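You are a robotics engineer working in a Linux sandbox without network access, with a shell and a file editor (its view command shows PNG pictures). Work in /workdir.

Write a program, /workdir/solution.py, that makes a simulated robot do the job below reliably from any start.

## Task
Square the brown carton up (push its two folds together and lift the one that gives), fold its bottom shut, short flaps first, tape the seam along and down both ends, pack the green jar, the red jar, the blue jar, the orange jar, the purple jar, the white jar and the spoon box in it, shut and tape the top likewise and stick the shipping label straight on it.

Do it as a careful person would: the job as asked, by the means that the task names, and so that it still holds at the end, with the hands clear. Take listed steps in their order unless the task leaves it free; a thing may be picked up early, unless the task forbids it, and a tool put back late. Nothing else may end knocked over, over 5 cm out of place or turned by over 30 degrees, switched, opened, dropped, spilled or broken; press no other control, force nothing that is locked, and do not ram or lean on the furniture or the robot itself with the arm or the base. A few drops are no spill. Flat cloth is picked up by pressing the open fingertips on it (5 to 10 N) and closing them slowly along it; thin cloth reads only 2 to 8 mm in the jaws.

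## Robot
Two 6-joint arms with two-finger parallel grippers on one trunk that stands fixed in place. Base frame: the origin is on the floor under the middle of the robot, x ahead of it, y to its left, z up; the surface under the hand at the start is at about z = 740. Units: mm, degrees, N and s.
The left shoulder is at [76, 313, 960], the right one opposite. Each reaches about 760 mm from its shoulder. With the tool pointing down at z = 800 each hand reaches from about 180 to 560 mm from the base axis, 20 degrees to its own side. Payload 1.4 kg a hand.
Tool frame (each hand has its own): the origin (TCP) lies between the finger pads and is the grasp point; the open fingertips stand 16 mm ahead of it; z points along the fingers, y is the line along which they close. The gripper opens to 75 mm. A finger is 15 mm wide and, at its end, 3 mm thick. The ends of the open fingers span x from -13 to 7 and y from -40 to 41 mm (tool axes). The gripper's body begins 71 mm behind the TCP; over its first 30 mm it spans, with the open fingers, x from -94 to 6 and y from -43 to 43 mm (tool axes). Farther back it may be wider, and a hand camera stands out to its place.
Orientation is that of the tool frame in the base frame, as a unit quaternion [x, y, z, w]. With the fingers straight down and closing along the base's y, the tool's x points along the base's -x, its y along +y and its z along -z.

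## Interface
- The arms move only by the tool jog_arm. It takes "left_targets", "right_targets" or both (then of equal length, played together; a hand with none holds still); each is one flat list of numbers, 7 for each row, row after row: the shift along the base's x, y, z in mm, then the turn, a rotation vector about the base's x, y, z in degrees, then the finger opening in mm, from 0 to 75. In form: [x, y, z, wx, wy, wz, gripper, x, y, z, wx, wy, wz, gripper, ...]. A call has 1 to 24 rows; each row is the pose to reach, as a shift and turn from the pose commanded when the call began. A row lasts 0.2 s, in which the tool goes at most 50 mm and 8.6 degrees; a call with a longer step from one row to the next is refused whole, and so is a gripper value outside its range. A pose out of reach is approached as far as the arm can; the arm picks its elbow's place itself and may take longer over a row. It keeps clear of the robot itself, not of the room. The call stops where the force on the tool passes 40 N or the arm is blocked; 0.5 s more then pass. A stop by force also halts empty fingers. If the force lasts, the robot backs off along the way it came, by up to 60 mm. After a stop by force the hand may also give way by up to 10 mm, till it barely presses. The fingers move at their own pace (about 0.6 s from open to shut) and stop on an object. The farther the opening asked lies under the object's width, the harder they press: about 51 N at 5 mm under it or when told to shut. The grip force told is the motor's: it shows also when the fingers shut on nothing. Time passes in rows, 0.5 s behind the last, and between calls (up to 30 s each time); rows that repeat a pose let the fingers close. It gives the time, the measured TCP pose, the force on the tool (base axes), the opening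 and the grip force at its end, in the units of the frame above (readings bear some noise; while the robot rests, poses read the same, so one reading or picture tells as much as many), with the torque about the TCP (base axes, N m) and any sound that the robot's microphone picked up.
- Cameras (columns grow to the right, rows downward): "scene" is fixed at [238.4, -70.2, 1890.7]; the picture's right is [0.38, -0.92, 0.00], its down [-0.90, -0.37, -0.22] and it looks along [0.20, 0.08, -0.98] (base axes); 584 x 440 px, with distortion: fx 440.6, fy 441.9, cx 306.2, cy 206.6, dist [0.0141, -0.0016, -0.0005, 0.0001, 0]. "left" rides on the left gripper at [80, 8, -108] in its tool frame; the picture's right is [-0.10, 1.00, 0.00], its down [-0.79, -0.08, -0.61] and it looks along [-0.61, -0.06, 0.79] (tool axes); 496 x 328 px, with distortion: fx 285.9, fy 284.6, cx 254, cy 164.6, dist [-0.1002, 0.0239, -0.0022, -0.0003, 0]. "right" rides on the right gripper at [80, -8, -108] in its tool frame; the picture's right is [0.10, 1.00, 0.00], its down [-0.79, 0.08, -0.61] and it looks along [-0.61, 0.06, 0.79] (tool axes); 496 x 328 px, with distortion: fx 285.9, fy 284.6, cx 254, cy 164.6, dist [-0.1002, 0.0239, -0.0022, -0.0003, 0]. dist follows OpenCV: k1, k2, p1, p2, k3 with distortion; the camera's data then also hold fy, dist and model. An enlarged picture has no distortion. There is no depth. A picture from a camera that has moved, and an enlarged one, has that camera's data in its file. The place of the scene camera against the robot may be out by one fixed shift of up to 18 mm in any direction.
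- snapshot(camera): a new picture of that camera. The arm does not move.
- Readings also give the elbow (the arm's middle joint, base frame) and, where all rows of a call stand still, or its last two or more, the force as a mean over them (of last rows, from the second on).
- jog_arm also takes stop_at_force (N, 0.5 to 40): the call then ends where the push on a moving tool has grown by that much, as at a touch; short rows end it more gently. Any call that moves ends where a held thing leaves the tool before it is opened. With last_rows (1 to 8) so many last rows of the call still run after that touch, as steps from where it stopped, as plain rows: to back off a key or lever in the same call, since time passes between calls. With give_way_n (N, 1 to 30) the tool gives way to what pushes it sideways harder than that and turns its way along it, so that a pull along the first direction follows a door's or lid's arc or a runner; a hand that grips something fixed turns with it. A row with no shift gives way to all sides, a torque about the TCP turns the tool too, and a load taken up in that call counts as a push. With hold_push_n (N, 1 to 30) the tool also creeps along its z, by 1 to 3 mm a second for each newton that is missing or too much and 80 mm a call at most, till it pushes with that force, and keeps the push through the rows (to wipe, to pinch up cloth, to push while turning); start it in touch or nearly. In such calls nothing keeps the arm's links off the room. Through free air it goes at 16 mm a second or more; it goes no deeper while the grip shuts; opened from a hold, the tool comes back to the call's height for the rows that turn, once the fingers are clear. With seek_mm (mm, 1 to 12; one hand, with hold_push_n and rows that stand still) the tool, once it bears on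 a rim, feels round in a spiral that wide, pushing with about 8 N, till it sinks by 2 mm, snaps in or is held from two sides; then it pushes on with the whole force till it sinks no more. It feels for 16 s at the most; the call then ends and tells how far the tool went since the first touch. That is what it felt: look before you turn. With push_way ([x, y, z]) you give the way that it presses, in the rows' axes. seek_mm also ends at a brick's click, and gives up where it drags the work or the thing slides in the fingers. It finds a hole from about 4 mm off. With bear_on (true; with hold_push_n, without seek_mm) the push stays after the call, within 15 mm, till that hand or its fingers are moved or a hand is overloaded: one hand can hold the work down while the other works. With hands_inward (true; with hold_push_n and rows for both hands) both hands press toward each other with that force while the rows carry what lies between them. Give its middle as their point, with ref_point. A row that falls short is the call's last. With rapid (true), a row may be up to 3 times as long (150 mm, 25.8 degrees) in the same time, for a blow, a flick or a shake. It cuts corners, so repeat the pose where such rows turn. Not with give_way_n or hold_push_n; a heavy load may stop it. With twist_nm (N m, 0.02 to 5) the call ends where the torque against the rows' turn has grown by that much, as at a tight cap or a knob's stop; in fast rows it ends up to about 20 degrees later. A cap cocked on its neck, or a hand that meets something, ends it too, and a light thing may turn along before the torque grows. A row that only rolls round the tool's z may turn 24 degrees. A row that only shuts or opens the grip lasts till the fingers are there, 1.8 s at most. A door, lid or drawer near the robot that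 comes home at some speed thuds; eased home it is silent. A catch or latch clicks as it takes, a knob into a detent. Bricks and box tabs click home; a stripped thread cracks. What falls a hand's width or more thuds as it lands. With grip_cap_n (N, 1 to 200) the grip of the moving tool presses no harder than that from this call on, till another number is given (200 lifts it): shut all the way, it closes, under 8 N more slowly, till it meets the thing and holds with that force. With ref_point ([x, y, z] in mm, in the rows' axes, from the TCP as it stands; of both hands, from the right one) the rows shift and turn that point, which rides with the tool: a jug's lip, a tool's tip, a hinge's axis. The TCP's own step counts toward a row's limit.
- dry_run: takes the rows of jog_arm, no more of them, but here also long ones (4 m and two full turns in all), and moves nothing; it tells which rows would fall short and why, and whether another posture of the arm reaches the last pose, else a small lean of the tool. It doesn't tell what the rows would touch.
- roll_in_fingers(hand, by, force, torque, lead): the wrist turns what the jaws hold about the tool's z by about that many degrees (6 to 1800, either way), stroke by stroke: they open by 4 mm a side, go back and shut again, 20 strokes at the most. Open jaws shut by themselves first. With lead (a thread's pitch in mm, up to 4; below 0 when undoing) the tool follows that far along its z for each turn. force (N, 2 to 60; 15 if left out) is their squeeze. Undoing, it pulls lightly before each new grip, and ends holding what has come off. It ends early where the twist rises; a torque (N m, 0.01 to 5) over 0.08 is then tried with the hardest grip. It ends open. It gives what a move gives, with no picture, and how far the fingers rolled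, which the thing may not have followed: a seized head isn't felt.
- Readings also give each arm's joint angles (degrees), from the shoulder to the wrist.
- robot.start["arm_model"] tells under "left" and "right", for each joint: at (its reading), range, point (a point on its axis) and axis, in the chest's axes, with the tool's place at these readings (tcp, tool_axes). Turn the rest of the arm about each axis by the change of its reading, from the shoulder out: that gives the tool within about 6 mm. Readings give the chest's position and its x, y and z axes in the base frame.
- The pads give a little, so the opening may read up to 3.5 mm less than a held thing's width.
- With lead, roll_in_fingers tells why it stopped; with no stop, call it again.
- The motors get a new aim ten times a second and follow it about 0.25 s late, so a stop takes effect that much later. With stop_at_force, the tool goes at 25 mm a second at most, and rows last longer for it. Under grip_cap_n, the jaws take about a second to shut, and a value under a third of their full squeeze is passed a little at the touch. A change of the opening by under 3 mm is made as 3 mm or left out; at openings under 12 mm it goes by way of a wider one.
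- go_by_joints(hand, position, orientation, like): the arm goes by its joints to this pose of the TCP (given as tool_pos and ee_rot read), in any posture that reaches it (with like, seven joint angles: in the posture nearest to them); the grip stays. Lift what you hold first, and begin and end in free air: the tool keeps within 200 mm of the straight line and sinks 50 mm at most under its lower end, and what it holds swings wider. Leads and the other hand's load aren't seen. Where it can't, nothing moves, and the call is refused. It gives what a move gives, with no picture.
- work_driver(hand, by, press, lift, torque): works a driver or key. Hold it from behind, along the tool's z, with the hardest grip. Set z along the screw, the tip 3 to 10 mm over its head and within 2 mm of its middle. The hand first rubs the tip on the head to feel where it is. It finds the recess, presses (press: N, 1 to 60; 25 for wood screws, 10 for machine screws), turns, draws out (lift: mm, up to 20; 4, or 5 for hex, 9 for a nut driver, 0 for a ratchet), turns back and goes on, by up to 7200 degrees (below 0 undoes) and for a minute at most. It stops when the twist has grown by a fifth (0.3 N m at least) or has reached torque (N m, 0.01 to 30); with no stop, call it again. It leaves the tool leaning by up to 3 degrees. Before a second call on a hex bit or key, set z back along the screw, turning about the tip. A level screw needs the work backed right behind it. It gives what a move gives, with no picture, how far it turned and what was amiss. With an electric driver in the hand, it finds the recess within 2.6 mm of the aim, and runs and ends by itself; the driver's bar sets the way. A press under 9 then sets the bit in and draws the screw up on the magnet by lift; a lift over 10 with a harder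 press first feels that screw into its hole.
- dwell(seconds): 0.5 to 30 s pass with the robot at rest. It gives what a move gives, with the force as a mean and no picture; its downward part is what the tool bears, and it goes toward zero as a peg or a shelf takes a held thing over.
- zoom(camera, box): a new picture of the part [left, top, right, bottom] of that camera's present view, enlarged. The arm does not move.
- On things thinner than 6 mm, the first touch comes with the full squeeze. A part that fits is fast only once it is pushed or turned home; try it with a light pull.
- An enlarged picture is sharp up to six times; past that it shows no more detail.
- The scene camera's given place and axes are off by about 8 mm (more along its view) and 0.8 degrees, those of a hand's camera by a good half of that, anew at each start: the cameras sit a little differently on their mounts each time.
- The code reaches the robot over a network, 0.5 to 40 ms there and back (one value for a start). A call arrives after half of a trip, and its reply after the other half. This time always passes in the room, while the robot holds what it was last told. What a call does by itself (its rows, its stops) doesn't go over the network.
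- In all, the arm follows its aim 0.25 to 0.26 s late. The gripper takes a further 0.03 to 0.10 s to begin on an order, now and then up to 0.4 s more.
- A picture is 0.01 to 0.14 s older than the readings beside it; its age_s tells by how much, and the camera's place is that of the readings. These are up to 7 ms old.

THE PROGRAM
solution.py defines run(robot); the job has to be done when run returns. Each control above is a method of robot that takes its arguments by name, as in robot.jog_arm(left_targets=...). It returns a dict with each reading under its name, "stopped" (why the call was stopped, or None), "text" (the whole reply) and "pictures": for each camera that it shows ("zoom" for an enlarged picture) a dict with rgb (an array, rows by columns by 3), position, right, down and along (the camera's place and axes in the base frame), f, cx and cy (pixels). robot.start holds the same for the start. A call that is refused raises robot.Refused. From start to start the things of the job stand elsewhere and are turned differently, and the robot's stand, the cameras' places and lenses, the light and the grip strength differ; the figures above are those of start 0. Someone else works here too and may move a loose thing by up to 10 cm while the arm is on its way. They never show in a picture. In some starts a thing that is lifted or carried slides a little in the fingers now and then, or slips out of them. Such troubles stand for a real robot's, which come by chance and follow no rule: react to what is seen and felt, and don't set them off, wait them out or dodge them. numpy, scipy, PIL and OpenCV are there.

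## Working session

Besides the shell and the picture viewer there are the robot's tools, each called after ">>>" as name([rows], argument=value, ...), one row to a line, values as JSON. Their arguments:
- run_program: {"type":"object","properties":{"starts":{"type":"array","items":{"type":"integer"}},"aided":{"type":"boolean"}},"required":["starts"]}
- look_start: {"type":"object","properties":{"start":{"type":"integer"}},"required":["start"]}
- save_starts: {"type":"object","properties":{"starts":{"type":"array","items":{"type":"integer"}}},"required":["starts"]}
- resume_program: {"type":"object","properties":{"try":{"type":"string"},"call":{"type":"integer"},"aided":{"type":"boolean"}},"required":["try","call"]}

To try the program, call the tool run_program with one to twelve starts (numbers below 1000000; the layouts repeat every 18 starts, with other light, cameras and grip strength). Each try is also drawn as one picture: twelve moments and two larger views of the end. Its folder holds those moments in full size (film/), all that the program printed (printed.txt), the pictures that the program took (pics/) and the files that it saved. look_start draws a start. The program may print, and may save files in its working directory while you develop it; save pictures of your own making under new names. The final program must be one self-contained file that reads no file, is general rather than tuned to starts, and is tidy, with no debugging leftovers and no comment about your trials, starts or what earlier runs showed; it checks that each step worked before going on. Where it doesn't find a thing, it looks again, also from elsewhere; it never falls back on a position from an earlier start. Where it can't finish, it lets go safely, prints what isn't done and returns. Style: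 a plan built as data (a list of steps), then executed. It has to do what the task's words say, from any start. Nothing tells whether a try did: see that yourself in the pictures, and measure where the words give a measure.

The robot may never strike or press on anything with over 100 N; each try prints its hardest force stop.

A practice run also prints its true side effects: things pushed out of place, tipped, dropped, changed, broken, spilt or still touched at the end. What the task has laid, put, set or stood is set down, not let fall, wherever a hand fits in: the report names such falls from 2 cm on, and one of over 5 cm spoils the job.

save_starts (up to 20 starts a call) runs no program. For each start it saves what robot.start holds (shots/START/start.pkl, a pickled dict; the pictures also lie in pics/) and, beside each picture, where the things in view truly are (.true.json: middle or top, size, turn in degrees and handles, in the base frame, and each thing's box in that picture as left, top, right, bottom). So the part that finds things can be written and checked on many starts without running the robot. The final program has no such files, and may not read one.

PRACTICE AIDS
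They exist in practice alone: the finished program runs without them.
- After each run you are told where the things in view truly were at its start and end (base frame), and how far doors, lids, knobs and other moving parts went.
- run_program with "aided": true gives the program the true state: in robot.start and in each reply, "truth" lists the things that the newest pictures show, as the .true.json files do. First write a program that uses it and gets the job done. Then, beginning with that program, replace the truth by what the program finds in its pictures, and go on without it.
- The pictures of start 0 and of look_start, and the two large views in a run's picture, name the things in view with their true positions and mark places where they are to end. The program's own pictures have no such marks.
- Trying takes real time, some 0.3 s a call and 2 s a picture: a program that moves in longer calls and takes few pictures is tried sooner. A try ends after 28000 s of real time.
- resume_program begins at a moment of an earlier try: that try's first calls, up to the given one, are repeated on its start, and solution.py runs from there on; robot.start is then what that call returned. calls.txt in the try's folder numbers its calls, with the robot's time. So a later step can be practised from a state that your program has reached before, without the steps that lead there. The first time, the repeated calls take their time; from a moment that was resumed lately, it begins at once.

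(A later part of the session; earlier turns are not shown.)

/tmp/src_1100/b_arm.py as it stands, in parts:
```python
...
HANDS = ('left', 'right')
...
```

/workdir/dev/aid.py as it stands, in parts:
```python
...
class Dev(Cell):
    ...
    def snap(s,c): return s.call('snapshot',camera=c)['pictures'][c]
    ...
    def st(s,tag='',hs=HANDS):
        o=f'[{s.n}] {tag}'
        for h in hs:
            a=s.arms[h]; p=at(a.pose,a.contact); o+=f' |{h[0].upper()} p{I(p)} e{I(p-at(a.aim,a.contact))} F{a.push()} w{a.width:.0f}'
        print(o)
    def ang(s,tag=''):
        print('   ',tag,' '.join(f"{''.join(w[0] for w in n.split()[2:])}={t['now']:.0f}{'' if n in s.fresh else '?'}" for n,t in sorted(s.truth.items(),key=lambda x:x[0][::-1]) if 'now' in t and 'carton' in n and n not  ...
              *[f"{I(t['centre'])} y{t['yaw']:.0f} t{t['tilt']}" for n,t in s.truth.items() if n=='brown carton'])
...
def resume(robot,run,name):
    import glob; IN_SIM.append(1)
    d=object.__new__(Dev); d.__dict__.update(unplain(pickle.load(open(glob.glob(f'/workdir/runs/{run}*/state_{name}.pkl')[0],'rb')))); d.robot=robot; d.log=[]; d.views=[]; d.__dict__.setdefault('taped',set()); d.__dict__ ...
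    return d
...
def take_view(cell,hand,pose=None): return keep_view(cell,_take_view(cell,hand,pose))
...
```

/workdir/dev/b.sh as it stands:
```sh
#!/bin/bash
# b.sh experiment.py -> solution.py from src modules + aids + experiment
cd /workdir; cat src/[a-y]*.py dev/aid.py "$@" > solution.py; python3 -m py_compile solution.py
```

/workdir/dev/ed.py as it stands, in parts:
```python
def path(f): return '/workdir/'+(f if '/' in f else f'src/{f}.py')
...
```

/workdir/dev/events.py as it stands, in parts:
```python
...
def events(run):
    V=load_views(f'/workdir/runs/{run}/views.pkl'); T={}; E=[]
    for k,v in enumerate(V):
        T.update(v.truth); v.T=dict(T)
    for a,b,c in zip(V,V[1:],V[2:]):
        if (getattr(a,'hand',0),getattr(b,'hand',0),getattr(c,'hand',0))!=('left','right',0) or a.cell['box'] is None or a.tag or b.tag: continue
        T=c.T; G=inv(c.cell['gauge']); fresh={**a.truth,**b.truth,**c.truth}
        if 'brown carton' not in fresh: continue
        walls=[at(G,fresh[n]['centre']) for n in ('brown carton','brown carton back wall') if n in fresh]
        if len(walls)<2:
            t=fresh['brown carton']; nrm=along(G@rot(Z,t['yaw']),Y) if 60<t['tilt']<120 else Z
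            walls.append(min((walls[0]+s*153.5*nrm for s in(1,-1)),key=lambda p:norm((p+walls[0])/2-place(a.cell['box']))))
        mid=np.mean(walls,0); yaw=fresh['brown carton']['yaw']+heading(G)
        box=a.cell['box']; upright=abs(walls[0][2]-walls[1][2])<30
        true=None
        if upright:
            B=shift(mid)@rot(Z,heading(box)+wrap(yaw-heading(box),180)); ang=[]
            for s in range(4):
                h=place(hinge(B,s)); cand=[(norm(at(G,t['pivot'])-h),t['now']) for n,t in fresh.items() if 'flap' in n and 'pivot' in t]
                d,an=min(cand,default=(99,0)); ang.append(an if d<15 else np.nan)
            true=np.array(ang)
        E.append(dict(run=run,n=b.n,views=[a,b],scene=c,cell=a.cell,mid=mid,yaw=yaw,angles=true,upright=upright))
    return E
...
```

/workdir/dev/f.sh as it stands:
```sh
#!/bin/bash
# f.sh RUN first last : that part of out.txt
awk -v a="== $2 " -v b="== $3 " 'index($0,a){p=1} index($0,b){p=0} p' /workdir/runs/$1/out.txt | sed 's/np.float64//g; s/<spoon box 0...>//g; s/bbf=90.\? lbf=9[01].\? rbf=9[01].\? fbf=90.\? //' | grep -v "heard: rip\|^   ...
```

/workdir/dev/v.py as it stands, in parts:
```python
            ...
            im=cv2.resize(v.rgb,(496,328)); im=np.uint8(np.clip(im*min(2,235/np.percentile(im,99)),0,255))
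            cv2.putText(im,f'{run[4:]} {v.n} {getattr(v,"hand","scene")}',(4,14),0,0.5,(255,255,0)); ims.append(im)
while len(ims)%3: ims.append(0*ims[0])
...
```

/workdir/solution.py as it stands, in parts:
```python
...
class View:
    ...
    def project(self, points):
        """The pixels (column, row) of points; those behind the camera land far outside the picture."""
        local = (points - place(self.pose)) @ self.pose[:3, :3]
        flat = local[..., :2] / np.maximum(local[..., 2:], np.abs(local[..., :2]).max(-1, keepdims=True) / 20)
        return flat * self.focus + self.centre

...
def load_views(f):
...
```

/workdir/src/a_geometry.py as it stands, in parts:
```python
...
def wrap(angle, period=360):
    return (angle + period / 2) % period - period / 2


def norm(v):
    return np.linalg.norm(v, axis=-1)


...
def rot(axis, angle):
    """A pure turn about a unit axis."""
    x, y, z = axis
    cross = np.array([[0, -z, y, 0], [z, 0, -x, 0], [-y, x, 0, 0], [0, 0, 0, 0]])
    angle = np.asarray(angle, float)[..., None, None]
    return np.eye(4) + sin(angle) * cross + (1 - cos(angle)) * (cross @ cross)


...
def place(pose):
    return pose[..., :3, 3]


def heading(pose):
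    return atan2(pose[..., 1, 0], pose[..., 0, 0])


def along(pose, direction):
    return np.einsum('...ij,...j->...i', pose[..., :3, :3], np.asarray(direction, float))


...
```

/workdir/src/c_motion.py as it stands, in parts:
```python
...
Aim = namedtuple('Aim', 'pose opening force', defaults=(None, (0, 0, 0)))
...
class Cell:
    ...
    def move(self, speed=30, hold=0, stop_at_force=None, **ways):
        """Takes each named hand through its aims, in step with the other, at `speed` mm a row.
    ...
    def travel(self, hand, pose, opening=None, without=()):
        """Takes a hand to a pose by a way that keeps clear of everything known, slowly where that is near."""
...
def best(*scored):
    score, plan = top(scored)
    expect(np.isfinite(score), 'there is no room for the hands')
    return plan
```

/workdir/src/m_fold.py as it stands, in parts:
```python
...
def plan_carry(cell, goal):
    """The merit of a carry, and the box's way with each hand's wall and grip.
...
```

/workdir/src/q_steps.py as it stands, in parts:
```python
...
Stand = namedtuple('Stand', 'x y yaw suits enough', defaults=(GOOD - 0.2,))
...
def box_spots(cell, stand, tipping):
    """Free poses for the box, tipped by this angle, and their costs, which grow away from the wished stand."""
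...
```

View /workdir/pics/m.png

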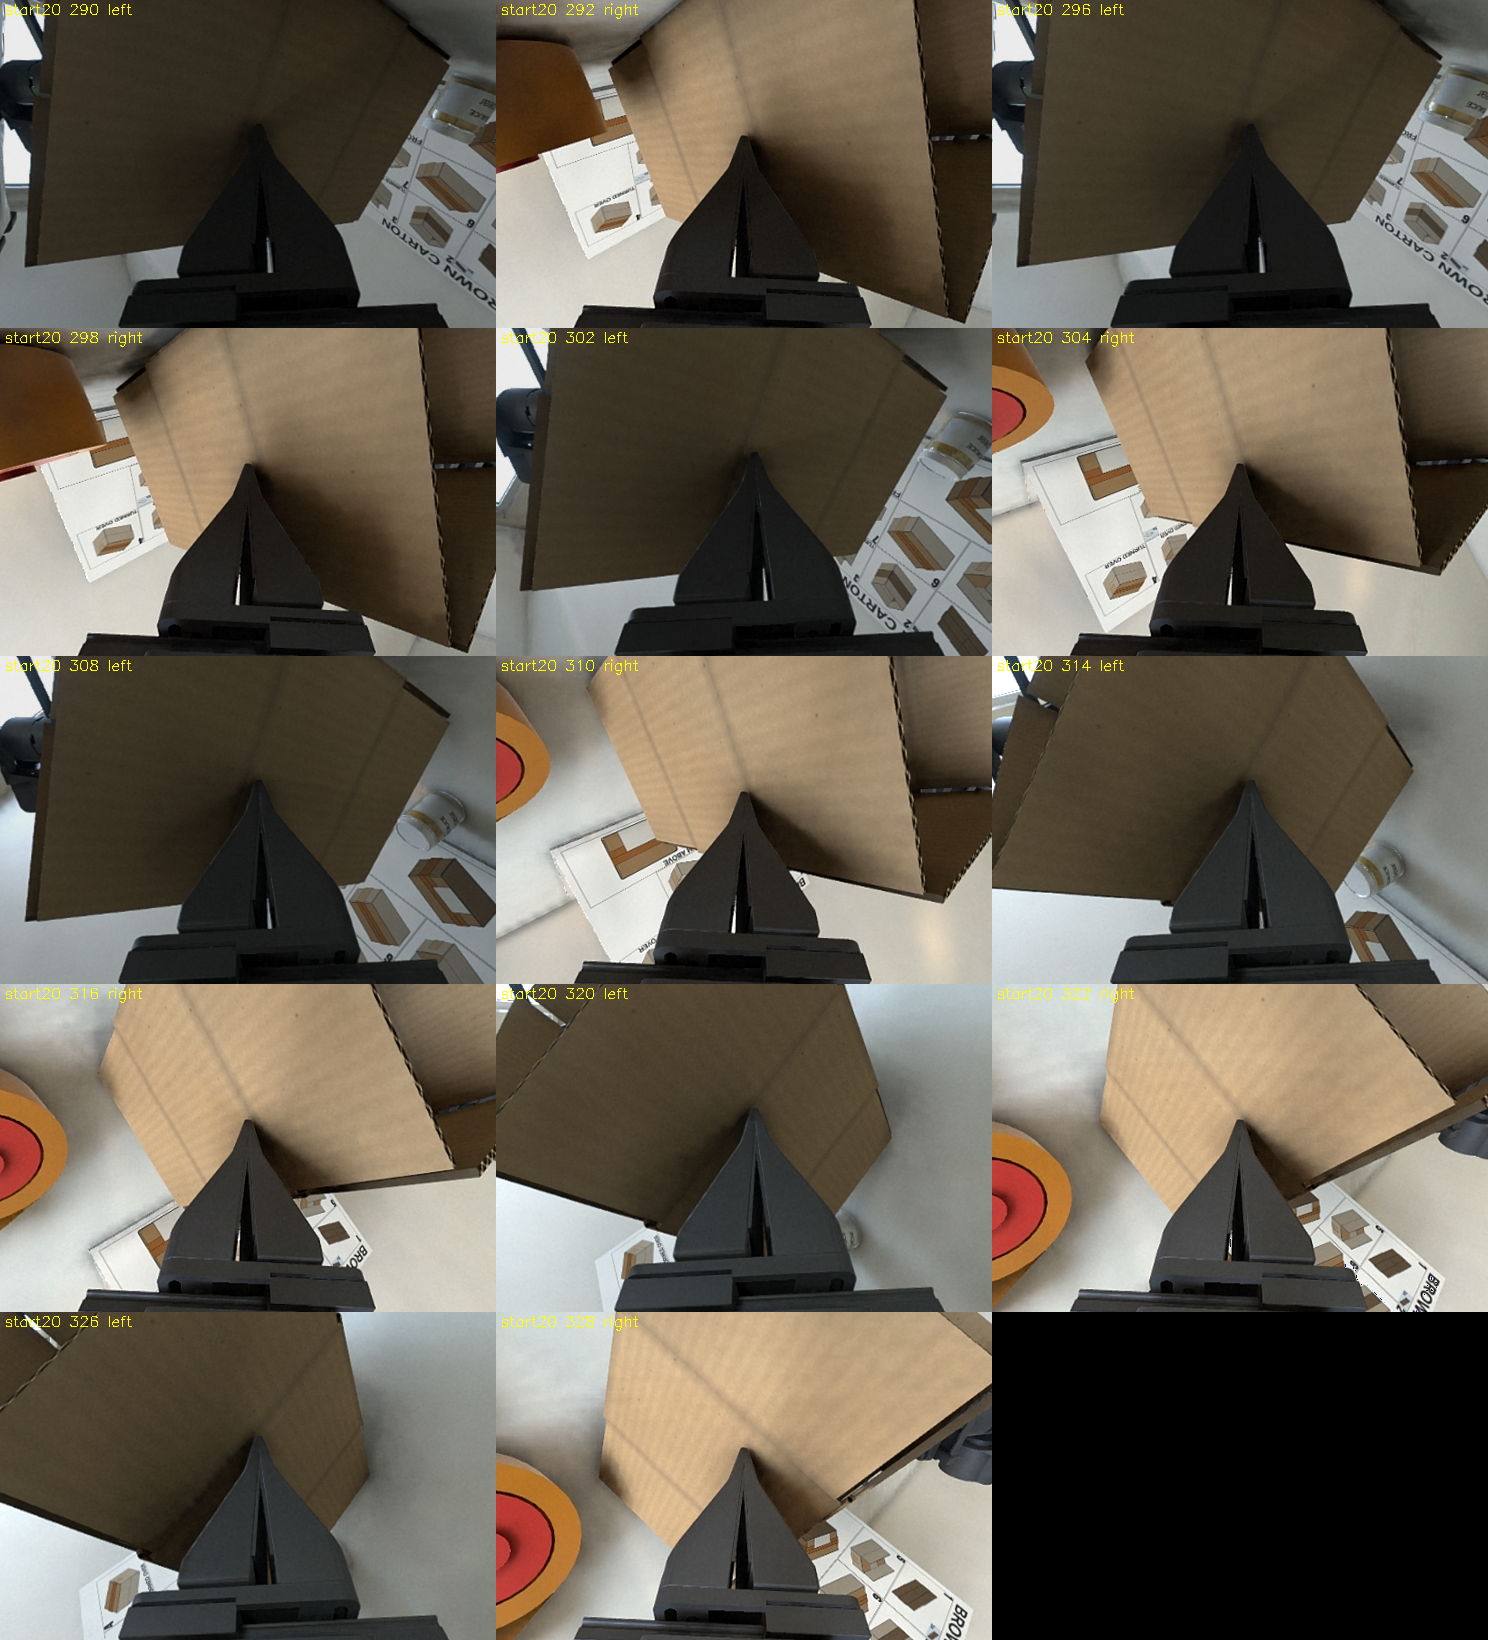

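```bash
cd /workdir; cat > dev/x20.py <<'E'
def carry_slow(cell, goal, squeeze=11):
    way, sides, grips = best(plan_carry(cell, goal))
    for hand in HANDS: cell.travel(hand, grips[hand].way[0], 0)
    aims = {hand: [Aim(pose, 0, -squeeze * along(box @ rot(Z, 90 * sides[hand]), X)) for pose, box in zip(grips[hand].way[1:], way)] for hand in HANDS}
    def rep(tag):
        cell.st(tag); cell.snap('scene'); cell.ang()
    cell.move(speed=12, **{hand: [Aim(aims[hand][0].pose), aims[hand][0]] for hand in HANDS}); rep('pinched')
    for k in range(1,7):
        cell.move(speed=18, **{hand: aims[hand][k] for hand in HANDS}); rep(f'way{k}')
        if k in(2,4): take_view(cell,'left'); take_view(cell,'right')
    cell.move(speed=15, **{hand: [Aim(pose) for pose in grips[hand].way[-2:]] for hand in HANDS}); rep('off')
def run(robot):
    t=robot.start['t']
    s,k,g=(20,4,(440,20,90)) if t<600 else (34,7,(400,0,90))
    d=resume(robot,f'064_start{s}',str(k))
    spots,c=box_spots(d,Stand(*g,None),90); goal=spots[np.argmin(norm(place(spots)[:,:2]-g[:2])+np.abs(wrap(heading(spots)-g[2],180)))]
    carry_slow(d,goal)
E
dev/b.sh dev/x20.py
```

```text
(no output)
```

>>> resume_program(try="064_start20", call=285, aided=true)

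```text
start 20: the program ran to its end; ended at 475 s after 26 calls; force stops 0; side effects: parcel spoons broken; parcel spoons was dropped, not set down; picture: runs/066_start20/film.png
truly, at the start (base frame, mm): brown carton middle [398.0, 134.0, 742.0], turned -88.0 degrees; green jar middle [424.0, 298.0, 768.0], turned 104.0 degrees; brown carton inside top [358.0, 132.0, 818.0], turned -88.0 degrees; red jar middle [516.0, 390.0, 768.0], turned -75.0 degrees; blue jar middle [651.0, 327.0, 768.0], turned 139.0 degrees; orange jar middle [404.0, 419.0, 768.0], turned -10.0 degrees; purple jar middle [297.0, 323.0, 768.0], turned -113.0 degrees; white jar middle [608.0, 102.0, 768.0], turned 173.0 degrees; spoon box middle [579.0, 218.0, 756.0], turned 125.0 degrees; shipping label middle [488.0, -379.0, 815.0], turned -89.0 degrees; brown carton back bottom flap middle [320.0, -19.0, 751.0], turned to 0.0 degrees (shut 90.0, open 0.0); brown carton back wall middle [404.0, -16.0, 751.0], turned to 178.0 degrees (shut 90.0, open 0.0); brown carton front bottom flap middle [314.0, 130.0, 742.0], turned to 0.0 degrees (shut 90.0, open 0.0); brown carton left bottom flap middle [317.0, 166.0, 748.0], turned to 0.0 degrees (shut 90.0, open 0.0); red baby shorts middle [434.0, 570.0, 768.0], its own corners (two of the hem, then the upper outer ends) [[416.0, 515.0, 745.0], [380.0, 586.0, 745.0], [438.0, 609.0, 745.0], [470.0, 614.0, 746.0]], the middle of its top edge [425.0, 647.0, 773.0], 33% lying open; brown carton left wall middle [397.0, 169.0, 748.0], turned to 2.0 degrees (shut 90.0, open 0.0)
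truly, at the end (base frame, mm): brown carton middle [363.0, 19.0, 861.0], turned -88.0 degrees; green jar middle [424.0, 298.0, 768.0], turned 104.0 degrees; brown carton inside top [440.0, 21.0, 901.0], turned -88.0 degrees; red jar middle [516.0, 390.0, 768.0], turned -75.0 degrees; blue jar middle [651.0, 327.0, 768.0], turned 139.0 degrees; orange jar middle [404.0, 419.0, 768.0], turned -10.0 degrees; purple jar middle [298.0, 323.0, 768.0], turned -113.0 degrees; white jar middle [608.0, 102.0, 768.0], turned 173.0 degrees; spoon box middle [282.0, 427.0, 756.0], turned -161.0 degrees; shipping label middle [488.0, -379.0, 815.0], turned -89.0 degrees; brown carton right bottom flap middle [443.0, -93.0, 941.0], turned to -0.0 degrees (shut 90.0, open 0.0); brown carton left wall middle [437.0, 131.0, 861.0], turned to 88.2 degrees (shut 90.0, open 0.0); brown carton left bottom flap middle [437.0, 131.0, 941.0], turned to -0.0 degrees (shut 90.0, open 0.0); brown carton right wall middle [443.0, -93.0, 861.0], turned to 88.2 degrees (shut 90.0, open 0.0); brown carton left top flap middle [437.0, 130.0, 782.0], turned to 1.2 degrees (shut 90.0, open 0.0); brown carton right top flap middle [443.0, -93.0, 782.0], turned to -0.0 degrees (shut 90.0, open 0.0)
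truly, parts that move: brown carton back bottom flap turns from 90 (shut) to 0 (open) degrees: 0 at the start, 0 to 0 on the way, 0 at the end; brown carton back wall turns from 90 (shut) to 0 (open) degrees: 178 at the start, 89.9 to 178 on the way, 89.9 at the end; brown carton front bottom flap turns from 90 (shut) to 0 (open) degrees: 0 at the start, 0 to 0.1 on the way, 0.1 at the end; brown carton left bottom flap turns from 90 (shut) to 0 (open) degrees: 0 at the start, 0 to 0 on the way, -0 at the end; brown carton left wall turns from 90 (shut) to 0 (open) degrees: 2 at the start, 2 to 90.1 on the way, 88.2 at the end; brown carton right bottom flap turns from 90 (shut) to 0 (open) degrees: -0 at the start, -0 to -0 on the way, -0 at the end; brown carton right wall turns from 90 (shut) to 0 (open) degrees: 90.1 at the start, 87.8 to 90.1 on the way, 88.2 at the end; brown carton right top flap turns from 90 (shut) to 0 (open) degrees: -0 at the start, -0 to -0 on the way, -0 at the end
```

>>> resume_program(try="064_start34", call=440, aided=true)

```text
start 34: the program ran to its end; ended at 775 s after 28 calls; force stops 0; side effects: none; picture: runs/067_start34/film.png
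truly, at the start (base frame, mm): brown carton middle [501.0, 17.0, 742.0], turned -93.0 degrees; green jar middle [388.0, 210.0, 768.0], turned 134.0 degrees; brown carton inside top [461.0, 19.0, 818.0], turned -93.0 degrees; red jar middle [516.0, 181.0, 768.0], turned -175.0 degrees; blue jar middle [724.0, 23.0, 768.0], turned 27.0 degrees; orange jar middle [689.0, 119.0, 768.0], turned -80.0 degrees; purple jar middle [772.0, 159.0, 768.0], turned 164.0 degrees; white jar middle [506.0, 267.0, 768.0], turned 1.0 degrees; spoon box middle [660.0, 228.0, 756.0], turned 128.0 degrees; shipping label middle [543.0, -477.0, 815.0], turned -85.0 degrees; brown carton left bottom flap middle [423.0, 56.0, 748.0], turned to 0.0 degrees (shut 90.0, open 0.0); brown carton front bottom flap middle [417.0, 21.0, 742.0], turned to 0.0 degrees (shut 90.0, open 0.0); brown carton left wall middle [503.0, 52.0, 748.0], turned to 2.0 degrees (shut 90.0, open 0.0); brown carton back bottom flap middle [410.0, -129.0, 751.0], turned to 0.0 degrees (shut 90.0, open 0.0); brown carton right bottom flap middle [413.0, -164.0, 744.0], turned to -0.0 degrees (shut 90.0, open 0.0); brown carton left top flap middle [583.0, 48.0, 748.0], turned to 0.0 degrees (shut 90.0, open 0.0)
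truly, at the end (base frame, mm): brown carton middle [400.0, 2.0, 895.0], turned -89.0 degrees; green jar middle [388.0, 210.0, 768.0], turned 134.0 degrees; red jar middle [516.0, 181.0, 768.0], turned -175.0 degrees; blue jar middle [724.0, 23.0, 768.0], turned 27.0 degrees; orange jar middle [689.0, 119.0, 768.0], turned -80.0 degrees; purple jar middle [772.0, 159.0, 768.0], turned 164.0 degrees; white jar middle [506.0, 267.0, 768.0], turned 1.0 degrees; spoon box middle [660.0, 228.0, 756.0], turned 128.0 degrees; shipping label middle [543.0, -477.0, 815.0], turned -85.0 degrees; brown carton right wall middle [402.0, -112.0, 819.0], turned to 88.8 degrees (shut 90.0, open 0.0); brown carton left wall middle [399.0, 112.0, 818.0], turned to 88.8 degrees (shut 90.0, open 0.0); brown carton left top flap middle [319.0, 111.0, 818.0], turned to 1.1 degrees (shut 90.0, open 0.0); brown carton right top flap middle [322.0, -112.0, 819.0], turned to -0.1 degrees (shut 90.0, open 0.0); brown carton right bottom flap middle [443.0, -73.0, 818.0], turned to 90.0 degrees (shut 90.0, open 0.0); brown carton front bottom flap middle [446.0, 2.0, 857.0], turned to 90.3 degrees (shut 90.0, open 0.0); brown carton front top flap middle [317.0, 1.0, 895.0], turned to -0.1 degrees (shut 90.0, open 0.0)
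truly, parts that move: brown carton left bottom flap turns from 90 (shut) to 0 (open) degrees: 0 at the start, 0 to 158.8 on the way, 90 at the end; brown carton front bottom flap turns from 90 (shut) to 0 (open) degrees: 0 at the start, 0 to 90.3 on the way, 90.3 at the end; brown carton left wall turns from 90 (shut) to 0 (open) degrees: 2 at the start, 2 to 135 on the way, 88.8 at the end; brown carton back bottom flap turns from 90 (shut) to 0 (open) degrees: 0 at the start, 0 to 90.4 on the way, 90.3 at the end; brown carton right bottom flap turns from 90 (shut) to 0 (open) degrees: -0 at the start, -0 to 161.3 on the way, 90 at the end; brown carton left top flap turns from 90 (shut) to 0 (open) degrees: 0 at the start, 0 to 2.9 on the way, 1.1 at the end; brown carton right wall turns from 90 (shut) to 0 (open) degrees: 2 at the start, 2 to 135 on the way, 88.8 at the end; brown carton back wall turns from 90 (shut) to 0 (open) degrees: 178 at the start, 45 to 178 on the way, 91.2 at the end
```

```bash
cd /workdir; cat runs/066_start20/out.txt runs/067_start34/out.txt | cut -c1-200
```

```text
[288] pinched |L p[369 106 820] e[-4 -3 2] F[  1.4 -10.8  -0.4] w0 |R p[373 -116 820] e[-5 5 2] F[ 1.   9.3 -0.8] w0
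     lw=89 rw=89 [402 -5 742] y-89 t0
[290] way1 |L p[368 106 830] e[-4 -3 2] F[-1.2 -5.5  2.1] w0 |R p[374 -116 830] e[-4 5 1] F[-1.7  6.1  1.2] w0
     lw=89 rw=89 [402 -5 752] y-88 t0
[292] way2 |L p[378 112 893] e[-2 -4 1] F[-0.9 -3.3  3.4] w0 |R p[383 -111 895] e[-2 4 4] F[ 0.9 10.7 -1.8] w0
     lw=88 rw=88 [383 1 809] y-89 t20
[298] way3 |L p[390 119 924] e[-3 -4 2] F[-0.1 -6.2  1.6] w0 |R p[396 -104 924] e[-1 5 3] F[-0.6  7.3  1.3] w0
     lw=88 rw=88 [367 8 843] y-88 t39
[300] way4 |L p[408 124 924] e[-2 -4 2] F[-0.3 -4.   2.8] w0 |R p[412 -97 923] e[0 5 2] F[-0.8  5.6  2.6] w0
     lw=88 rw=88 [359 14 854] y-89 t58
[306] way5 |L p[427 131 923] e[-1 -4 3] F[ 0.5 -6.4  1.5] w0 |R p[430 -90 924] e[1 5 3] F[0.2 6.9 1.4] w0
     lw=88 rw=88 [357 21 875] y-89 t78
[308] way6 |L p[439 130 900] e[-1 -5 8] F[ 0.5 -8.5 -1.1] w0 |R p[441 -91 899] e[1 4 7] F[-0.7 11.7 -3. ] w0
     lw=88 rw=88 [364 19 859] y-89 t84
[310] off |L p[441 152 892] e[0 -1 1] F[-0.3  0.6  0.3] w0 |R p[441 -113 893] e[1 1 1] F[-0.1  0.6 -0.8] w0
     lw=88 rw=88 [363 19 861] y-88 t90
[445] pinched |L p[391 -24 855] e[1 -5 4] F[ 7.6 -6.4  0.2] w0 |R p[556 -172 852] e[-5 2 2] F[-6.8  6.9  0.3] w0
     lw=89 rw=89 bbf=90? lbf=90 rbf=90? fbf=90 [456 -120 863] y-41 t90
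[447] way1 |L p[391 -24 864] e[0 -5 3] F[ 7.9 -6.6  0.1] w0 |R p[556 -172 860] e[-5 3 -1] F[-7.2  4.8  1.7] w0
     lw=89 rw=89 bbf=90? lbf=90 rbf=90? fbf=90 [456 -120 872] y-41 t91
[449] way2 |L p[374 10 936] e[1 -6 3] F[ 3.9 -7.  -0.2] w0 |R p[506 -165 904] e[-4 2 1] F[-6.6  6.2  2.7] w0
     lw=89 rw=89 bbf=90? lbf=90 rbf=90? fbf=90 [432 -89 943] y-52 t127
[455] way3 |L p[370 48 956] e[3 -5 4] F[ 3.  -8.2 -0.6] w0 |R p[456 -153 913] e[-4 3 2] F[-4.2  7.1  3.2] w0
     lw=89 rw=89 bbf=90? lbf=90? rbf=90 fbf=90 [413 -58 962] y-65 t148
[457] way4 |L p[374 83 943] e[2 -4 3] F[ 1.6 -8.5 -1. ] w0 |R p[414 -134 914] e[-1 4 3] F[-1.7  9.7  0.8] w0
     lw=89 rw=89 bbf=90 lbf=90? rbf=90 fbf=90 [402 -27 956] y-78 t167
[463] way5 |L p[379 112 897] e[1 -3 3] F[-0.4 -8.3  0.5] w0 |R p[380 -111 897] e[1 5 3] F[-0.4  9.   0. ] w0
     lw=89 rw=89 bbf=90? lbf=90? rbf=90 fbf=90 [395 2 922] y-89 t172
[465] way6 |L p[390 111 864] e[-0 -4 3] F[ 0.  -7.8  1.1] w0 |R p[388 -112 868] e[-2 4 6] F[-0.5 11.3 -2.5] w0
     lw=89 rw=89 bbf=90? lbf=90? rbf=90 fbf=90 [400 2 895] y-90 t180
[467] off |L p[391 133 862] e[0 -1 0] F[0.1 1.3 0.8] w0 |R p[391 -134 863] e[1 0 1] F[-0.5  1.4 -1.6] w0
     lw=89 rw=89 bbf=90? lbf=90? rbf=90 fbf=90 [400 2 895] y-89 t180
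```

```bash
cd /workdir; W=200 dev/f.sh 064_start36 11 12 | head -30; echo; W=200 dev/f.sh 064_start35 9 16 | grep -v "^<box\|item check" | head -70
```

```text
== 11 pack the blue jar [call 566 t=996 real 1208 cpu 118 mem 281]
move blue jar left Hold(lean=58, offset=0, depth=8.333333333333334) 1.64 2.16 [353 182 792]
item check above False [-4. 10.  0.]
[577] held lifted [-0 -1 28] t0 w 45.1
[580] held carried [-1 0 27] t0 w 45.1
[582] down |L p[357 168 785] e[0 -0 1] F[ 0.7 -1.8 -1.8] w45
pack blue jar Hold(lean=8, offset=0, depth=10) 1.49 1.33
item check True [2. 1. 0.]
pack the blue jar: the hand missed the blue jar
     lw=87 rw=87? ltf=-50 rtf=-49? [496 -39 787] y-92 t90
<box 0.60 skew -2>seen [-49 -0 -50 1]   box [416 -42 789] [88] err [4 -0 -2] yaw 0.1     lw=87? rw=87 ltf=-50 rtf=-49 [496 -39 787] y-92 t90
pack the blue jar: the blue jar is not to be seen
     lw=87? rw=87 ltf=-50 rtf=-49 [496 -39 787] y-92 t90
<box 0.60 skew -2>seen [-50 -2 -52 1]   box [417 -42 789] [88] err [2 -1 -2] yaw 0.6     lw=87? rw=87 ltf=-50 rtf=-49 [496 -39 787] y-92 t90
pack the blue jar: the blue jar is not to be seen
     lw=87? rw=87 ltf=-50 rtf=-49 [496 -39 787] y-92 t90
<box 0.60 skew -2>seen [-50 0 -50 0]   box [416 -42 789] [88] err [3 1 -2] yaw 0.1     lw=87? rw=87 ltf=-50 rtf=-49 [496 -39 787] y-92 t90
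pack the blue jar: the blue jar is not to be seen
     lw=87? rw=87 ltf=-50 rtf=-49 [496 -39 787] y-92 t90
<box 0.60 skew -3>seen [-49 0 -50 0]   box [416 -42 789] [88] err [3 1 -2] yaw 0.1     lw=87? rw=87 ltf=-50 rtf=-49 [496 -39 787] y-92 t90
pack the blue jar: the blue jar is not to be seen
     lw=87? rw=87 ltf=-50 rtf=-49 [496 -39 787] y-92 t90
memory 281 cpu 151

== 9 pack the green jar [call 567 t=1068 real 1417 cpu 236 mem 295]
pack green jar Hold(lean=24, offset=0, depth=10) 2.1 1.78
[579] held lifted [1 1 28] t0 w 45.5
strayed 0 [583] held carried [-1 -1 28] t1 w 45.5
[585] down |L p[359 74 787] e[0 -0 1] F[-0.1 -0.7 -3.1] w46
   packed g[82 26 28]t0
== 10 pack the red jar [call 597 t=1124 real 1484 cpu 241 mem 295]
pack red jar Hold(lean=24, offset=0, depth=10) 2.22 1.78
[609] held lifted [1 -1 29] t0 w 45.3
strayed 0 [613] held carried [1 -2 28] t0 w 45.3
[615] down |L p[407 82 787] e[-1 1 1] F[-0.3 -0.3 -1.5] w45
   packed g[83 37 28]t0 r[85 -24 28]t0
== 11 pack the blue jar [call 627 t=1180 real 1557 cpu 247 mem 295]
pack blue jar Hold(lean=24, offset=0, depth=10) 1.71 1.15
[639] held lifted [1 -2 27] t0 w 45.5
strayed 0 [643] held carried [-1 0 26] t0 w 45.5
[645] down |L p[369 28 789] e[4 -4 3] F[ 0.1  0.5 -3.8] w46
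   packed g[88 38 28]t0 r[86 -25 28]t0 b[27 24 27]t7
== 12 pack the orange jar [call 657 t=1239 real 1627 cpu 253 mem 295]
pack orange jar Hold(lean=8, offset=0, depth=10) 2.16 1.75
[669] held lifted [-1 -0 29] t0 w 45.5
strayed 0 [673] held carried [0 -3 29] t9 w 45.5
[675] down |L p[432 21 800] e[17 -15 12] F[  0.4   2.6 -11.2] w46
   packed g[87 39 28]t0 r[86 -25 28]t0 b[10 47 24]t0 o[12 -49 25]t0
== 13 pack the purple jar [call 687 t=1296 real 1702 cpu 259 mem 295]
pack purple jar Hold(lean=24, offset=0, depth=10) 2.18 1.74
[699] held lifted [-1 -2 26] t0 w 45.5
strayed 0 [703] held carried [0 -2 28] t0 w 45.5
[705] down |L p[374 -26 790] e[8 -7 4] F[-1.   1.1 -1.4] w46
   packed g[87 38 28]t0 r[86 -24 28]t0 b[13 53 25]t0 o[12 -49 25]t0 p[-20 18 27]t6
== 14 pack the white jar [call 717 t=1356 real 1767 cpu 265 mem 295]
pack white jar Hold(lean=16, offset=0, depth=10) 2.2 1.75
[729] held lifted [-0 1 27] t0 w 45.8
strayed 0 [733] held carried [0 -2 27] t0 w 45.8
[735] down |L p[424 -29 804] e[0 0 0] F[ 0.1  0.2 -1. ] w46
pack the white jar: something is in the way of the white jar
     lw=88? rw=88 ltf=-50? rtf=-50? ftf=-4 [461 15 787] y-84 t90
[743] held carried [-0 2 28] t1 w 45.8
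[745] down |L p[281 244 779] e[0 2 0] F[ 0.5  0.5 -1.5] w46
renewed left [ 0.7  2.  -2.5] [0.3 0.6 0.1] [ 0.2  0.9 -0.1] [0.1 0.  0.2]
pack white jar Hold(lean=16, offset=0, depth=10) 2.2 1.75
[770] held lifted [0 1 27] t0 w 45.8
strayed 0 [774] held carried [1 -2 28] t0 w 45.8
[776] down |L p[424 -29 804] e[0 0 0] F[-0.   0.2 -1.4] w46
pack the white jar: something is in the way of the white jar
     lw=88? rw=88 ltf=-50? rtf=-50? ftf=-3 [461 15 787] y-84 t90
[784] held carried [1 2 28] t1 w 45.8
[786] down |L p[282 245 778] e[0 2 0] F[0.4 0.4 0. ] w46
renewed left [ 0.5  2.9 -2.4] [0.3 0.5 0.2] [ 0.7  1.  -0.7] [0.1 0.3 0.2]
pack white jar Hold(lean=16, offset=0, depth=10) 2.21 1.75
[811] held lifted [-0 2 27] t0 w 45.8
strayed 0 [815] held carried [1 -2 28] t0 w 45.8
[817] down |L p[423 -30 804] e[0 0 0] F[ 0.1 -0.2 -1.6] w46
pack the white jar: something is in the way of the white jar
     lw=88? rw=88 ltf=-50? rtf=-50? ftf=-3 [461 15 787] y-84 t90
[825] held carried [-0 2 28] t1 w 45.8
[827] down |L p[283 248 779] e[0 2 0] F[ 0.4  0.6 -0.8] w46
renewed left [ 1.8  2.  -2.8] [0.3 0.6 0.1] [ 0.5  0.3 -0.8] [0.1 0.  0.1]
pack white jar Hold(lean=16, offset=0, depth=10) 2.21 1.75
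[852] held lifted [-0 1 28] t0 w 45.8
strayed 0 [856] held carried [0 -2 28] t0 w 45.8
[858] down |L p[424 -29 804] e[0 0 0] F[ 0.1 -0.  -1.2] w46
pack the white jar: something is in the way of the white jar
     lw=88? rw=88 ltf=-50? rtf=-50? ftf=-3 [461 15 787] y-84 t90
[866] held carried [-1 1 28] t1 w 45.8
[868] down |L p[284 251 778] e[-0 2 -0] F[ 0.5  0.6 -0.3] w46
renewed left [ 0.9  1.7 -1.4] [0.2 0.6 0.1] [ 0.4  0.6 -0.8] [0.1 0.1 0.1]
pack white jar Hold(lean=16, offset=0, depth=10) 2.21 1.75
pack the white jar: the hand missed the white jar
     lw=88 rw=88? ltf=-50 rtf=-50? [461 15 787] y-84 t90
```

```bash
cd /workdir; cat src/g_find.py
```

```text
# ---------------------------------------------------------------------------------------------
# Finding things: their outlines are laid over the patches of their colour
# ---------------------------------------------------------------------------------------------

TINTS = {'card': (0.18, 0.25), 'slate': (-0.08, -0.11, -0.23), 'yellow': (0.14, 0.86, -0.08),
         'green': (-0.55, 0.53, -0.18), 'red': (1.0, 0.05, -0.2), 'blue': (-0.47, -0.48, -0.165),
         'orange': (0.57, 0.7, -0.135), 'purple': (0.36, -0.63, -0.15)}


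def likeness(tints, colour):
    """From 1 where a tint is of this colour to -1 where it is of another."""
    if colour == 'white':
        return np.clip(np.minimum(2 - norm(tints[..., :2]) / 0.07, 2 + tints[..., 2] / 0.04), -1, 1)
    wanted, least = np.float32(TINTS[colour]), 0.68 if colour == 'card' else 0.5
    tints = tints[..., :len(wanted)]
    strength = tints @ wanted / (wanted @ wanted)
    aside = norm(tints - strength[..., None] * wanted) / norm(wanted)
    return np.clip(4 * np.min([strength - least, 2.3 - strength, 0.5 * strength + 0.1 - aside], 0), -1, 1)


class Outline:
    """Lays the outline of a thing over views.

    Its shape maps numbers to solids, and to others that hide them; `firmness` holds each number toward 0.
    """

    def __init__(self, views, colour, shape, masks, firmness=0):
        self.views, self.shape, self.firmness = views, shape, firmness
        self.likeness = [likeness(view.tints(), colour) * view.clear * (1 - grown(view.covered(map(corners, masks)), 3))
                         for view in views]

    def sums(self, numbers):
        """For each row of numbers, the sum of the likeness within the outline."""
        solids, hiding = self.shape(*np.transpose(numbers))
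        hulls = [np.broadcast_to(points, (len(numbers), *points.shape[-2:])) for points in map(corners, solids + hiding)]
        totals = np.zeros(len(numbers))
        for view, image in zip(self.views, self.likeness):
            canvas = np.zeros(image.shape, 'uint8')
            for row, parts in enumerate(zip(*map(view.project, hulls))):
                for number, pixels in enumerate(parts):
                    paint(canvas, pixels, int(number < len(solids)))
                left, top, width, height = cv2.boundingRect(canvas)
                window = np.s_[top:top + height, left:left + width]
                totals[row] += np.einsum('ij,ij', image[window], canvas[window])
                canvas[window] = 0
        return totals

    def worth(self, numbers):
        return self.sums(numbers) - np.minimum(self.firmness * numbers ** 2, 150).sum(-1)

    def fit(self, starts, steps, halvings=7):
        """The numbers of the most worth, searched from the best of the `starts` in ever finer steps."""
        numbers, steps = starts[self.worth(starts).argmax()], np.diag(steps)[np.flatnonzero(steps)]
        for scale in 0.5 ** np.arange(halvings):
            for _ in range(10):
                here, *around = self.worth(numbers + scale * np.vstack([0 * numbers, steps, -steps]))
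                more, less = np.split(np.array(around), 2)
                if max(around) <= here:
                    break
                moves = np.where(more > less, 1, -1) * (np.maximum(more, less) > here)
                moves = np.array([moves, moves * (np.maximum(more, less) == max(around))])
                tries = numbers + scale * moves @ steps
                numbers = tries[self.worth(tries).argmax()]
        return numbers

    def agreement(self, numbers):
        """The share of the outline along which the colour does end."""
        steps = []
        for view, likeness in zip(self.views, self.likeness):
            shown, hiding = (view.covered(map(corners, solids)) for solids in self.shape(*numbers))
            inside, seen = shown & ~hiding, np.float32(likeness != 0)
            (near, near_weight), (far, far_weight) = (
                [cv2.blur(image * side, (11, 11))[grown(inside, 1) > inside] for image in (likeness, seen)]
                for side in (inside, 1 - inside))
            both = np.minimum(near_weight, far_weight) > 0.3
            steps += list(near[both] / near_weight[both] - far[both] / far_weight[both])
        return (np.array(steps) > 0.45).sum() / (len(steps) + 10)


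class Wireframe(Outline):
    """Also lays the rims of a thing's thin panels over the edges in the views."""

    SPAN = np.linspace(-0.88, 0.88, 8)
    RIMS = np.array([vec(SPAN, 0, 1), vec(1, 0, SPAN), vec(-1, 0, SPAN), vec(SPAN, 0, -1)])

    def __init__(self, plainness, views, *more):
        super().__init__(views, *more)
        self.plainness, self.edges = np.array(plainness)[..., None], [view.edges() for view in views]

    def rims(self, numbers):
        """For each row of numbers and each panel: the length of its rims that is borne out, and that is in sight."""
        panels, _ = self.shape(*np.transpose(numbers))
        poses = np.stack(np.broadcast_arrays(*(panel.pose for panel in panels)), 1)
        halves, back = np.array([panel.half for panel in panels])[:, None], np.linalg.inv(poses)
        lines = at(poses[:, :, None, None], self.RIMS * halves[:, None])
        local = np.float32(lines.reshape(len(poses), 1, -1, 3) @ np.swapaxes(back[..., :3, :3], -1, -2)
                           + place(back)[:, :, None])
        borne = in_sight = 0
        for view, edges in zip(self.views, self.edges):
            eye = np.float32(at(back, place(view.pose)))[:, :, None]
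            behind = -local[..., 1] * np.sign(eye[..., 1])
            crossing = local + (eye - local) * (behind / (np.abs(behind) + np.abs(eye[..., 1])))[..., None]
            hidden = ((behind > 2.5) & (np.abs(crossing) < halves)[..., ::2].all(-1)).any(1)
            support, lengths = view.trace(edges, lines)
            lengths = lengths * self.plainness * ~hidden.reshape(lengths.shape)
            borne, in_sight = borne + (support * lengths).sum((-1, -2)), in_sight + lengths.sum((-1, -2))
        return borne, in_sight

    def sums(self, numbers):
        borne, in_sight = self.rims(numbers)
        return (borne - in_sight / 4).sum(-1) + super().sums(numbers) / 12


def moved(pose, x, y, yaw):
    """A pose shifted over the table and turned about the upright through its origin."""
    return shift(place(pose) + vec(x, y, 0)) @ rot(Z, yaw) @ shift(-place(pose)) @ pose


def around(reach, step, yaws=(0,), more=0):
    """Starts for a search: shifts up to this far, turns, and `more` numbers that begin at 0."""
    shifts = np.arange(-(reach // step), reach // step + 1) * step
    return np.pad(np.hstack(choices(x=shifts, y=shifts, yaw=yaws)), ((0, 0), (0, more)))


LID_RADIUS = 22


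def lid_maps(views, grid, step):
    """For a level grid: how round an edge runs about each point at a lid's radius, and the tint within."""
    span = np.arange(-(26 // step), 26 // step + 1) * step
    offsets = span + 1j * span[:, None]
    ring = np.exp(-((np.abs(offsets) - LID_RADIUS) / max(1, step)) ** 2 + 2j * np.angle(offsets))
    ring, disc = ring / np.abs(ring).sum(), np.float32(np.abs(offsets) < 15)
    rounds, tints, weights = 0, 0, 1e-6
    for view in views:
        image, seen = view.sample(view.tints() * np.float32([1, 1, 4]), grid), view.sample(view.clear, grid) > 0.99
        down, right = np.gradient(image, step, axis=(0, 1))
        edges = ((right + 1j * down) ** 2).sum(-1)
        edges = seen * edges / (np.abs(edges) + 0.02 ** 2)
        weight = cv2.filter2D(np.float32(seen), -1, np.abs(ring)) ** 4 * unit(place(view.pose) - grid)[..., 2] ** 4
        rounds = rounds + weight * (cv2.filter2D(edges.real, -1, ring.real) + cv2.filter2D(edges.imag, -1, ring.imag))
        tints = tints + weight[..., None] * cv2.filter2D(image, -1, disc / disc.sum()) * vec(1, 1, 0.25)
        weights = weights + weight
    return rounds / np.maximum(weights, 0.2), tints / weights[..., None]


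Found = namedtuple('Found', 'pose sure more agreement', defaults=((), 0))


def in_front(cell, name):
    """The solids that may hide a part of this thing."""
    return cell.solids('table', 'board', 'clutter', 'unknown', name)


def outline_search(cell, name, colour, shape, yaws, angles=()):
    """A search for a thing near a pose. Its shape may take angles too, which are near the given ones."""
    def search(views, near, reach=110):
        outline = Outline(views, colour,
                          lambda x, y, yaw, *more: shape(moved(near, x, y, yaw), *map(np.add, more, angles)),
                          in_front(cell, name), np.array([0, 0, 0] + [0.15] * len(angles)))
        numbers = outline.fit(around(reach, 22, yaws, len(angles)), [12, 12, 6] + [8] * len(angles))
        agreement = outline.agreement(numbers)
        print(f'<{name} {agreement:.2f}>', end='')  #dbg
        return Found(moved(near, *numbers[:3]), agreement > 0.66, numbers[3:] + angles, agreement)
    return search


def lid_scores(cell, name, rounds, tints, grid):
    """How much each point of the grid looks like the middle of this jar's lid."""
    return np.minimum(rounds, rounds * likeness(tints, name.split()[0])) * (cell.inside_table(grid) > -30)


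def item_search(cell, name):
    if name == SPOON_BOX:
        return outline_search(cell, name, 'yellow', lambda pose: (item_solids(name, pose), []), range(-90, 90, 30))

    def search(views, near, reach=125):
        grid = plane_grid(shift(place(near) + JAR_HEIGHT * Z), reach + 30, reach + 30, 1)
        scores = lid_scores(cell, name, *lid_maps(views, grid, 1), grid) * (norm(grid - grid.mean((0, 1))) < reach + 4)
        return Found(shift(grid.reshape(-1, 3)[scores.argmax()] - JAR_HEIGHT * Z), scores.max() > 0.62)
    return search


def locate(cell, name, search, guess, hands, distance):
    """Looks for a thing where it should be, again from other sides, and then round about."""
    guesses = [moved(guess, x, y, 0) for x, y in ((0, 0), (0, 0), (130, 0), (0, -130), (-130, 0), (0, 130))]
    earlier = []
    for _ in range(8):
        near, views = guesses.pop(0), []
        for hand in hands:
            views.append(look(cell, hand, at(near @ inv(guess), cell.points(name)), distance, name, unlike=views + earlier))
            if hands.count(hand) == 1 or len(views) == len(hands):
                cell.go_home(hand)
        found, earlier, cell.views = search(views, near), views, views
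        if found.sure and norm(place(found.pose) - place(near)) < distance / 5:
            return found
        guesses = [found.pose] * bool(found.sure) + guesses or [guess]
    raise Trouble(f'the {name} is not to be seen')


def sleeve_search(cell, angle):
    return outline_search(cell, 'carton', 'card', lambda base, opened: (sleeve_solids(base, opened if angle > 10 else angle), []),
                          (-24, -12, 0, 12, 24), [angle])


def find_sleeve(cell):
    """Finds the lying sleeve, and how far it stands open."""
    def search(views, near):
        if cell.opened > FLAT_ANGLE:
            found = box_search(cell.supposed(box=near @ LYING))(views, near @ LYING)
            if found.sure and abs(found.more[0]) < 9:
                return Found(found.pose @ inv(LYING), True, [90])
        return max((sleeve_search(cell, angle)(views, near) for angle in angles), key=lambda found: found.agreement)

    angles = (FLAT_ANGLE, 35, 60, 90) if cell.opened > FLAT_ANGLE else (FLAT_ANGLE,)
    cell.scene = overview(cell)
    found = locate(cell, 'carton', search, cell.sleeve, HANDS, 400)
    cell.set_sleeve(found.pose, found.more[0])
    follow_goods(cell)


def box_search(cell):
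    """A search for the box near a pose, by its colour and its edges. It may be a little out of square."""
    def shape(near, x, y, yaw, skew, *bends):
        box = moved(near, x, y, yaw) @ (np.eye(4) + sin(skew)[..., None, None] * np.outer((1, 0, 0, 0), (0, 1, 0, 0)))
        inside = Solid(box @ rot(X, 90), vec(LONG, SHORT_WALL, SHORT) / 2)
        return [*box_solids(box, [*map(np.add, bends, cell.upper)], cell.lower), inside], []

    def search(views, near, reach=110):
        parts = views, 'card', partial(shape, near), in_front(cell, 'carton')
        frame = Wireframe(plainness, *parts, vec(0, 0, 0, 1, *[0.04] * 4))
        numbers = Outline(*parts).fit(around(reach, 22, (-24, -12, 0, 12, 24), 5), [12, 12, 6, 0, 0, 0, 0, 0], 2)
        numbers = frame.fit(numbers + around(8, 4, (-2, 0, 2), 5), [3, 3, 2, 2, 0, 0, 0, 0], 2)
        for _ in range(2):
            for side in range(4 * free):
                tries = np.tile(numbers, (38, 1))
                tries[1:, 4 + side] = np.arange(-80, 101, 5) - cell.upper[side]
                numbers = frame.fit(tries, [0], 0)
            numbers = frame.fit(numbers[None], [4, 4, 2, 2] + [4 * free] * 4, 4)
        borne, in_sight = frame.rims(numbers[None])
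        support = borne.sum() / (in_sight.sum() + 200)
        print(f'<box {support:.2f} skew {numbers[3]:.0f}>', end='')  #dbg
        return Found(moved(near, *numbers[:3]), support > 0.38, numbers[3:] + (0, *cell.upper), frame.worth(numbers[None])[0])

    free, loose_flap, shut_flap = cell.upper != SHUT, (1, 1, 1, 0.5), (0, 0.5, 0.5, 0.5)
    plainness = ([loose_flap if free else shut_flap] * 4 + [(0, 0.5, 0.5, 0)] * 4
                 + [loose_flap if cell.lower != SHUT else shut_flap] * 4 + [(0, 0, 0, 0)])
    return search


def find_box(cell):
    """Finds the box and the angles of its upper flaps.

    It is also looked for in the states `or_else`, in case it did not follow the hands.
    """
    def search(views, near):
        finds = [(box_search(state)(views, shift(place(near - state.box) * (X + Y)) @ state.box), state)
                 for state in (cell, *cell.or_else)]
        found, state = max(finds, key=lambda find: find[0].agreement * (1.11 if find[1] is cell else 1))
        return found._replace(more=(found.more[1:], state))

    cell.scene = overview(cell)
    found = locate(cell, 'carton', search, cell.box, HANDS, 400)
    seen, state = found.more
    print('seen', I(seen), end='')  #dbg
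    cell.lower, cell.bottom_up, cell.or_else = state.lower, state.bottom_up, []
    cell.set_box(found.pose, np.where(np.abs(seen - state.upper) > 7, seen, state.upper))
    follow_goods(cell)


def gun_search(cell):
    def red_parts(gun):
        return [block(gun, (-58, -9.5, -13), (70, 9.5, 13)), drum(gun @ shift(128.7, 27.5, 24.5), 36, 1)], []
    return outline_search(cell, GUN, 'red', red_parts, range(-30, 31, 15))


def find_gun(cell):
    cell.set_thing(GUN, locate(cell, GUN, gun_search(cell), cell.poses[GUN], ['right'] * 2, 320).pose)
    if GUN not in cell.handled:
        cell.gun_home = cell.poses[GUN]


def label_search(cell):
    def feeder_round_label(label):
        return [block(label, (-24, -57, -LABEL_LEVEL), (84, 57, -1))], [label_solid(label)]
    return outline_search(cell, FEEDER, 'slate', feeder_round_label, range(-30, 31, 15))


def find_label(cell):
    cell.set_thing(FEEDER, locate(cell, FEEDER, label_search(cell), cell.poses[FEEDER], ['right'] * 2, 250).pose)


def find_item(cell, name):
    cell.set_thing(name, locate(cell, name, item_search(cell, name), cell.poses[name], ['left'], 260).pose)


def loose(cell):
    """The goods that stand on the table, the nearest to the work first."""
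    return sorted(set(ITEMS) & set(cell.things), key=lambda name: norm(place(cell.poses[name]) - WORK))


def follow_goods(cell):
    """Follows up those goods that the last view from above shows at a new place."""
    for name in loose(cell):
        found = item_search(cell, name)([cell.scene], cell.poses[name])
        if found.sure and norm(place(found.pose - cell.poses[name])) > 18:
            print('watch', name, I(place(found.pose - cell.poses[name])))  #dbg
            cell.set_thing(name, found.pose)
            find_item(cell, name)


def colour_share(cell, colour, frame, half_x, half_y):
    """The largest share of a level patch that one of the last views shows in this colour."""
    grid = plane_grid(frame, half_x, half_y, 3)
    return max((view.sample(likeness(view.tints(), colour) * view.clear, grid) > 0.3).mean()
               for view in (cell.scene, *cell.views))


def expect_unmoved(cell):
    """The last look before touching the carton: no card may show where there was none before."""
    before, now = cell.scene, overview(cell)
    was_card = ndimage.binary_fill_holes(grown(np.uint8(likeness(before.tints(), 'card') > -0.3), 2))
    now.hide(map(corners, in_front(cell, 'carton')), 4)
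    near = grown(now.covered([cell.points('carton')]), 45) * now.clear * before.clear
    strayed = ndimage.binary_opening((likeness(now.tints(), 'card') * near > 0.3) & ~was_card)
    print('strayed', strayed.sum(), end=' ')  #dbg
    expect(strayed.sum() < 60, 'the carton has been moved')
```

```bash
cd /workdir; cat > /tmp/t2.py <<'E'
import sys; sys.path.insert(0,'/workdir')
from solution import *
run=sys.argv[1]; want=[tuple(map(int,a.split(':'))) for a in sys.argv[2:]]
ims=[]
for v in load_views(f'runs/{run}/views.pkl'):
    if any(a<=v.n<=b for a,b in want):
        im=np.uint8(np.clip(v.rgb*min(2,235/np.percentile(v.rgb,99)),0,255))
        if not hasattr(v,'hand'):
            c=v.project(place(v.cell['box'])[None])[0].astype(int); im=im[max(0,c[1]-130):c[1]+130,max(0,c[0]-196):c[0]+196]
        im=cv2.resize(im,(496,328))
        cv2.putText(im,f'{run[4:]} {v.n} {getattr(v,"hand","scene")}',(4,14),0,0.5,(255,255,0)); ims.append(im)
while len(ims)%3: ims.append(0*ims[0])
cv2.imwrite('pics/m.png',np.vstack([np.hstack(ims[i:i+3]) for i in range(0,len(ims),3)])[...,::-1])
E
python3 /tmp/t2.py 064_start35 646:657 672:687 706:717
```

```text
(no output)
```

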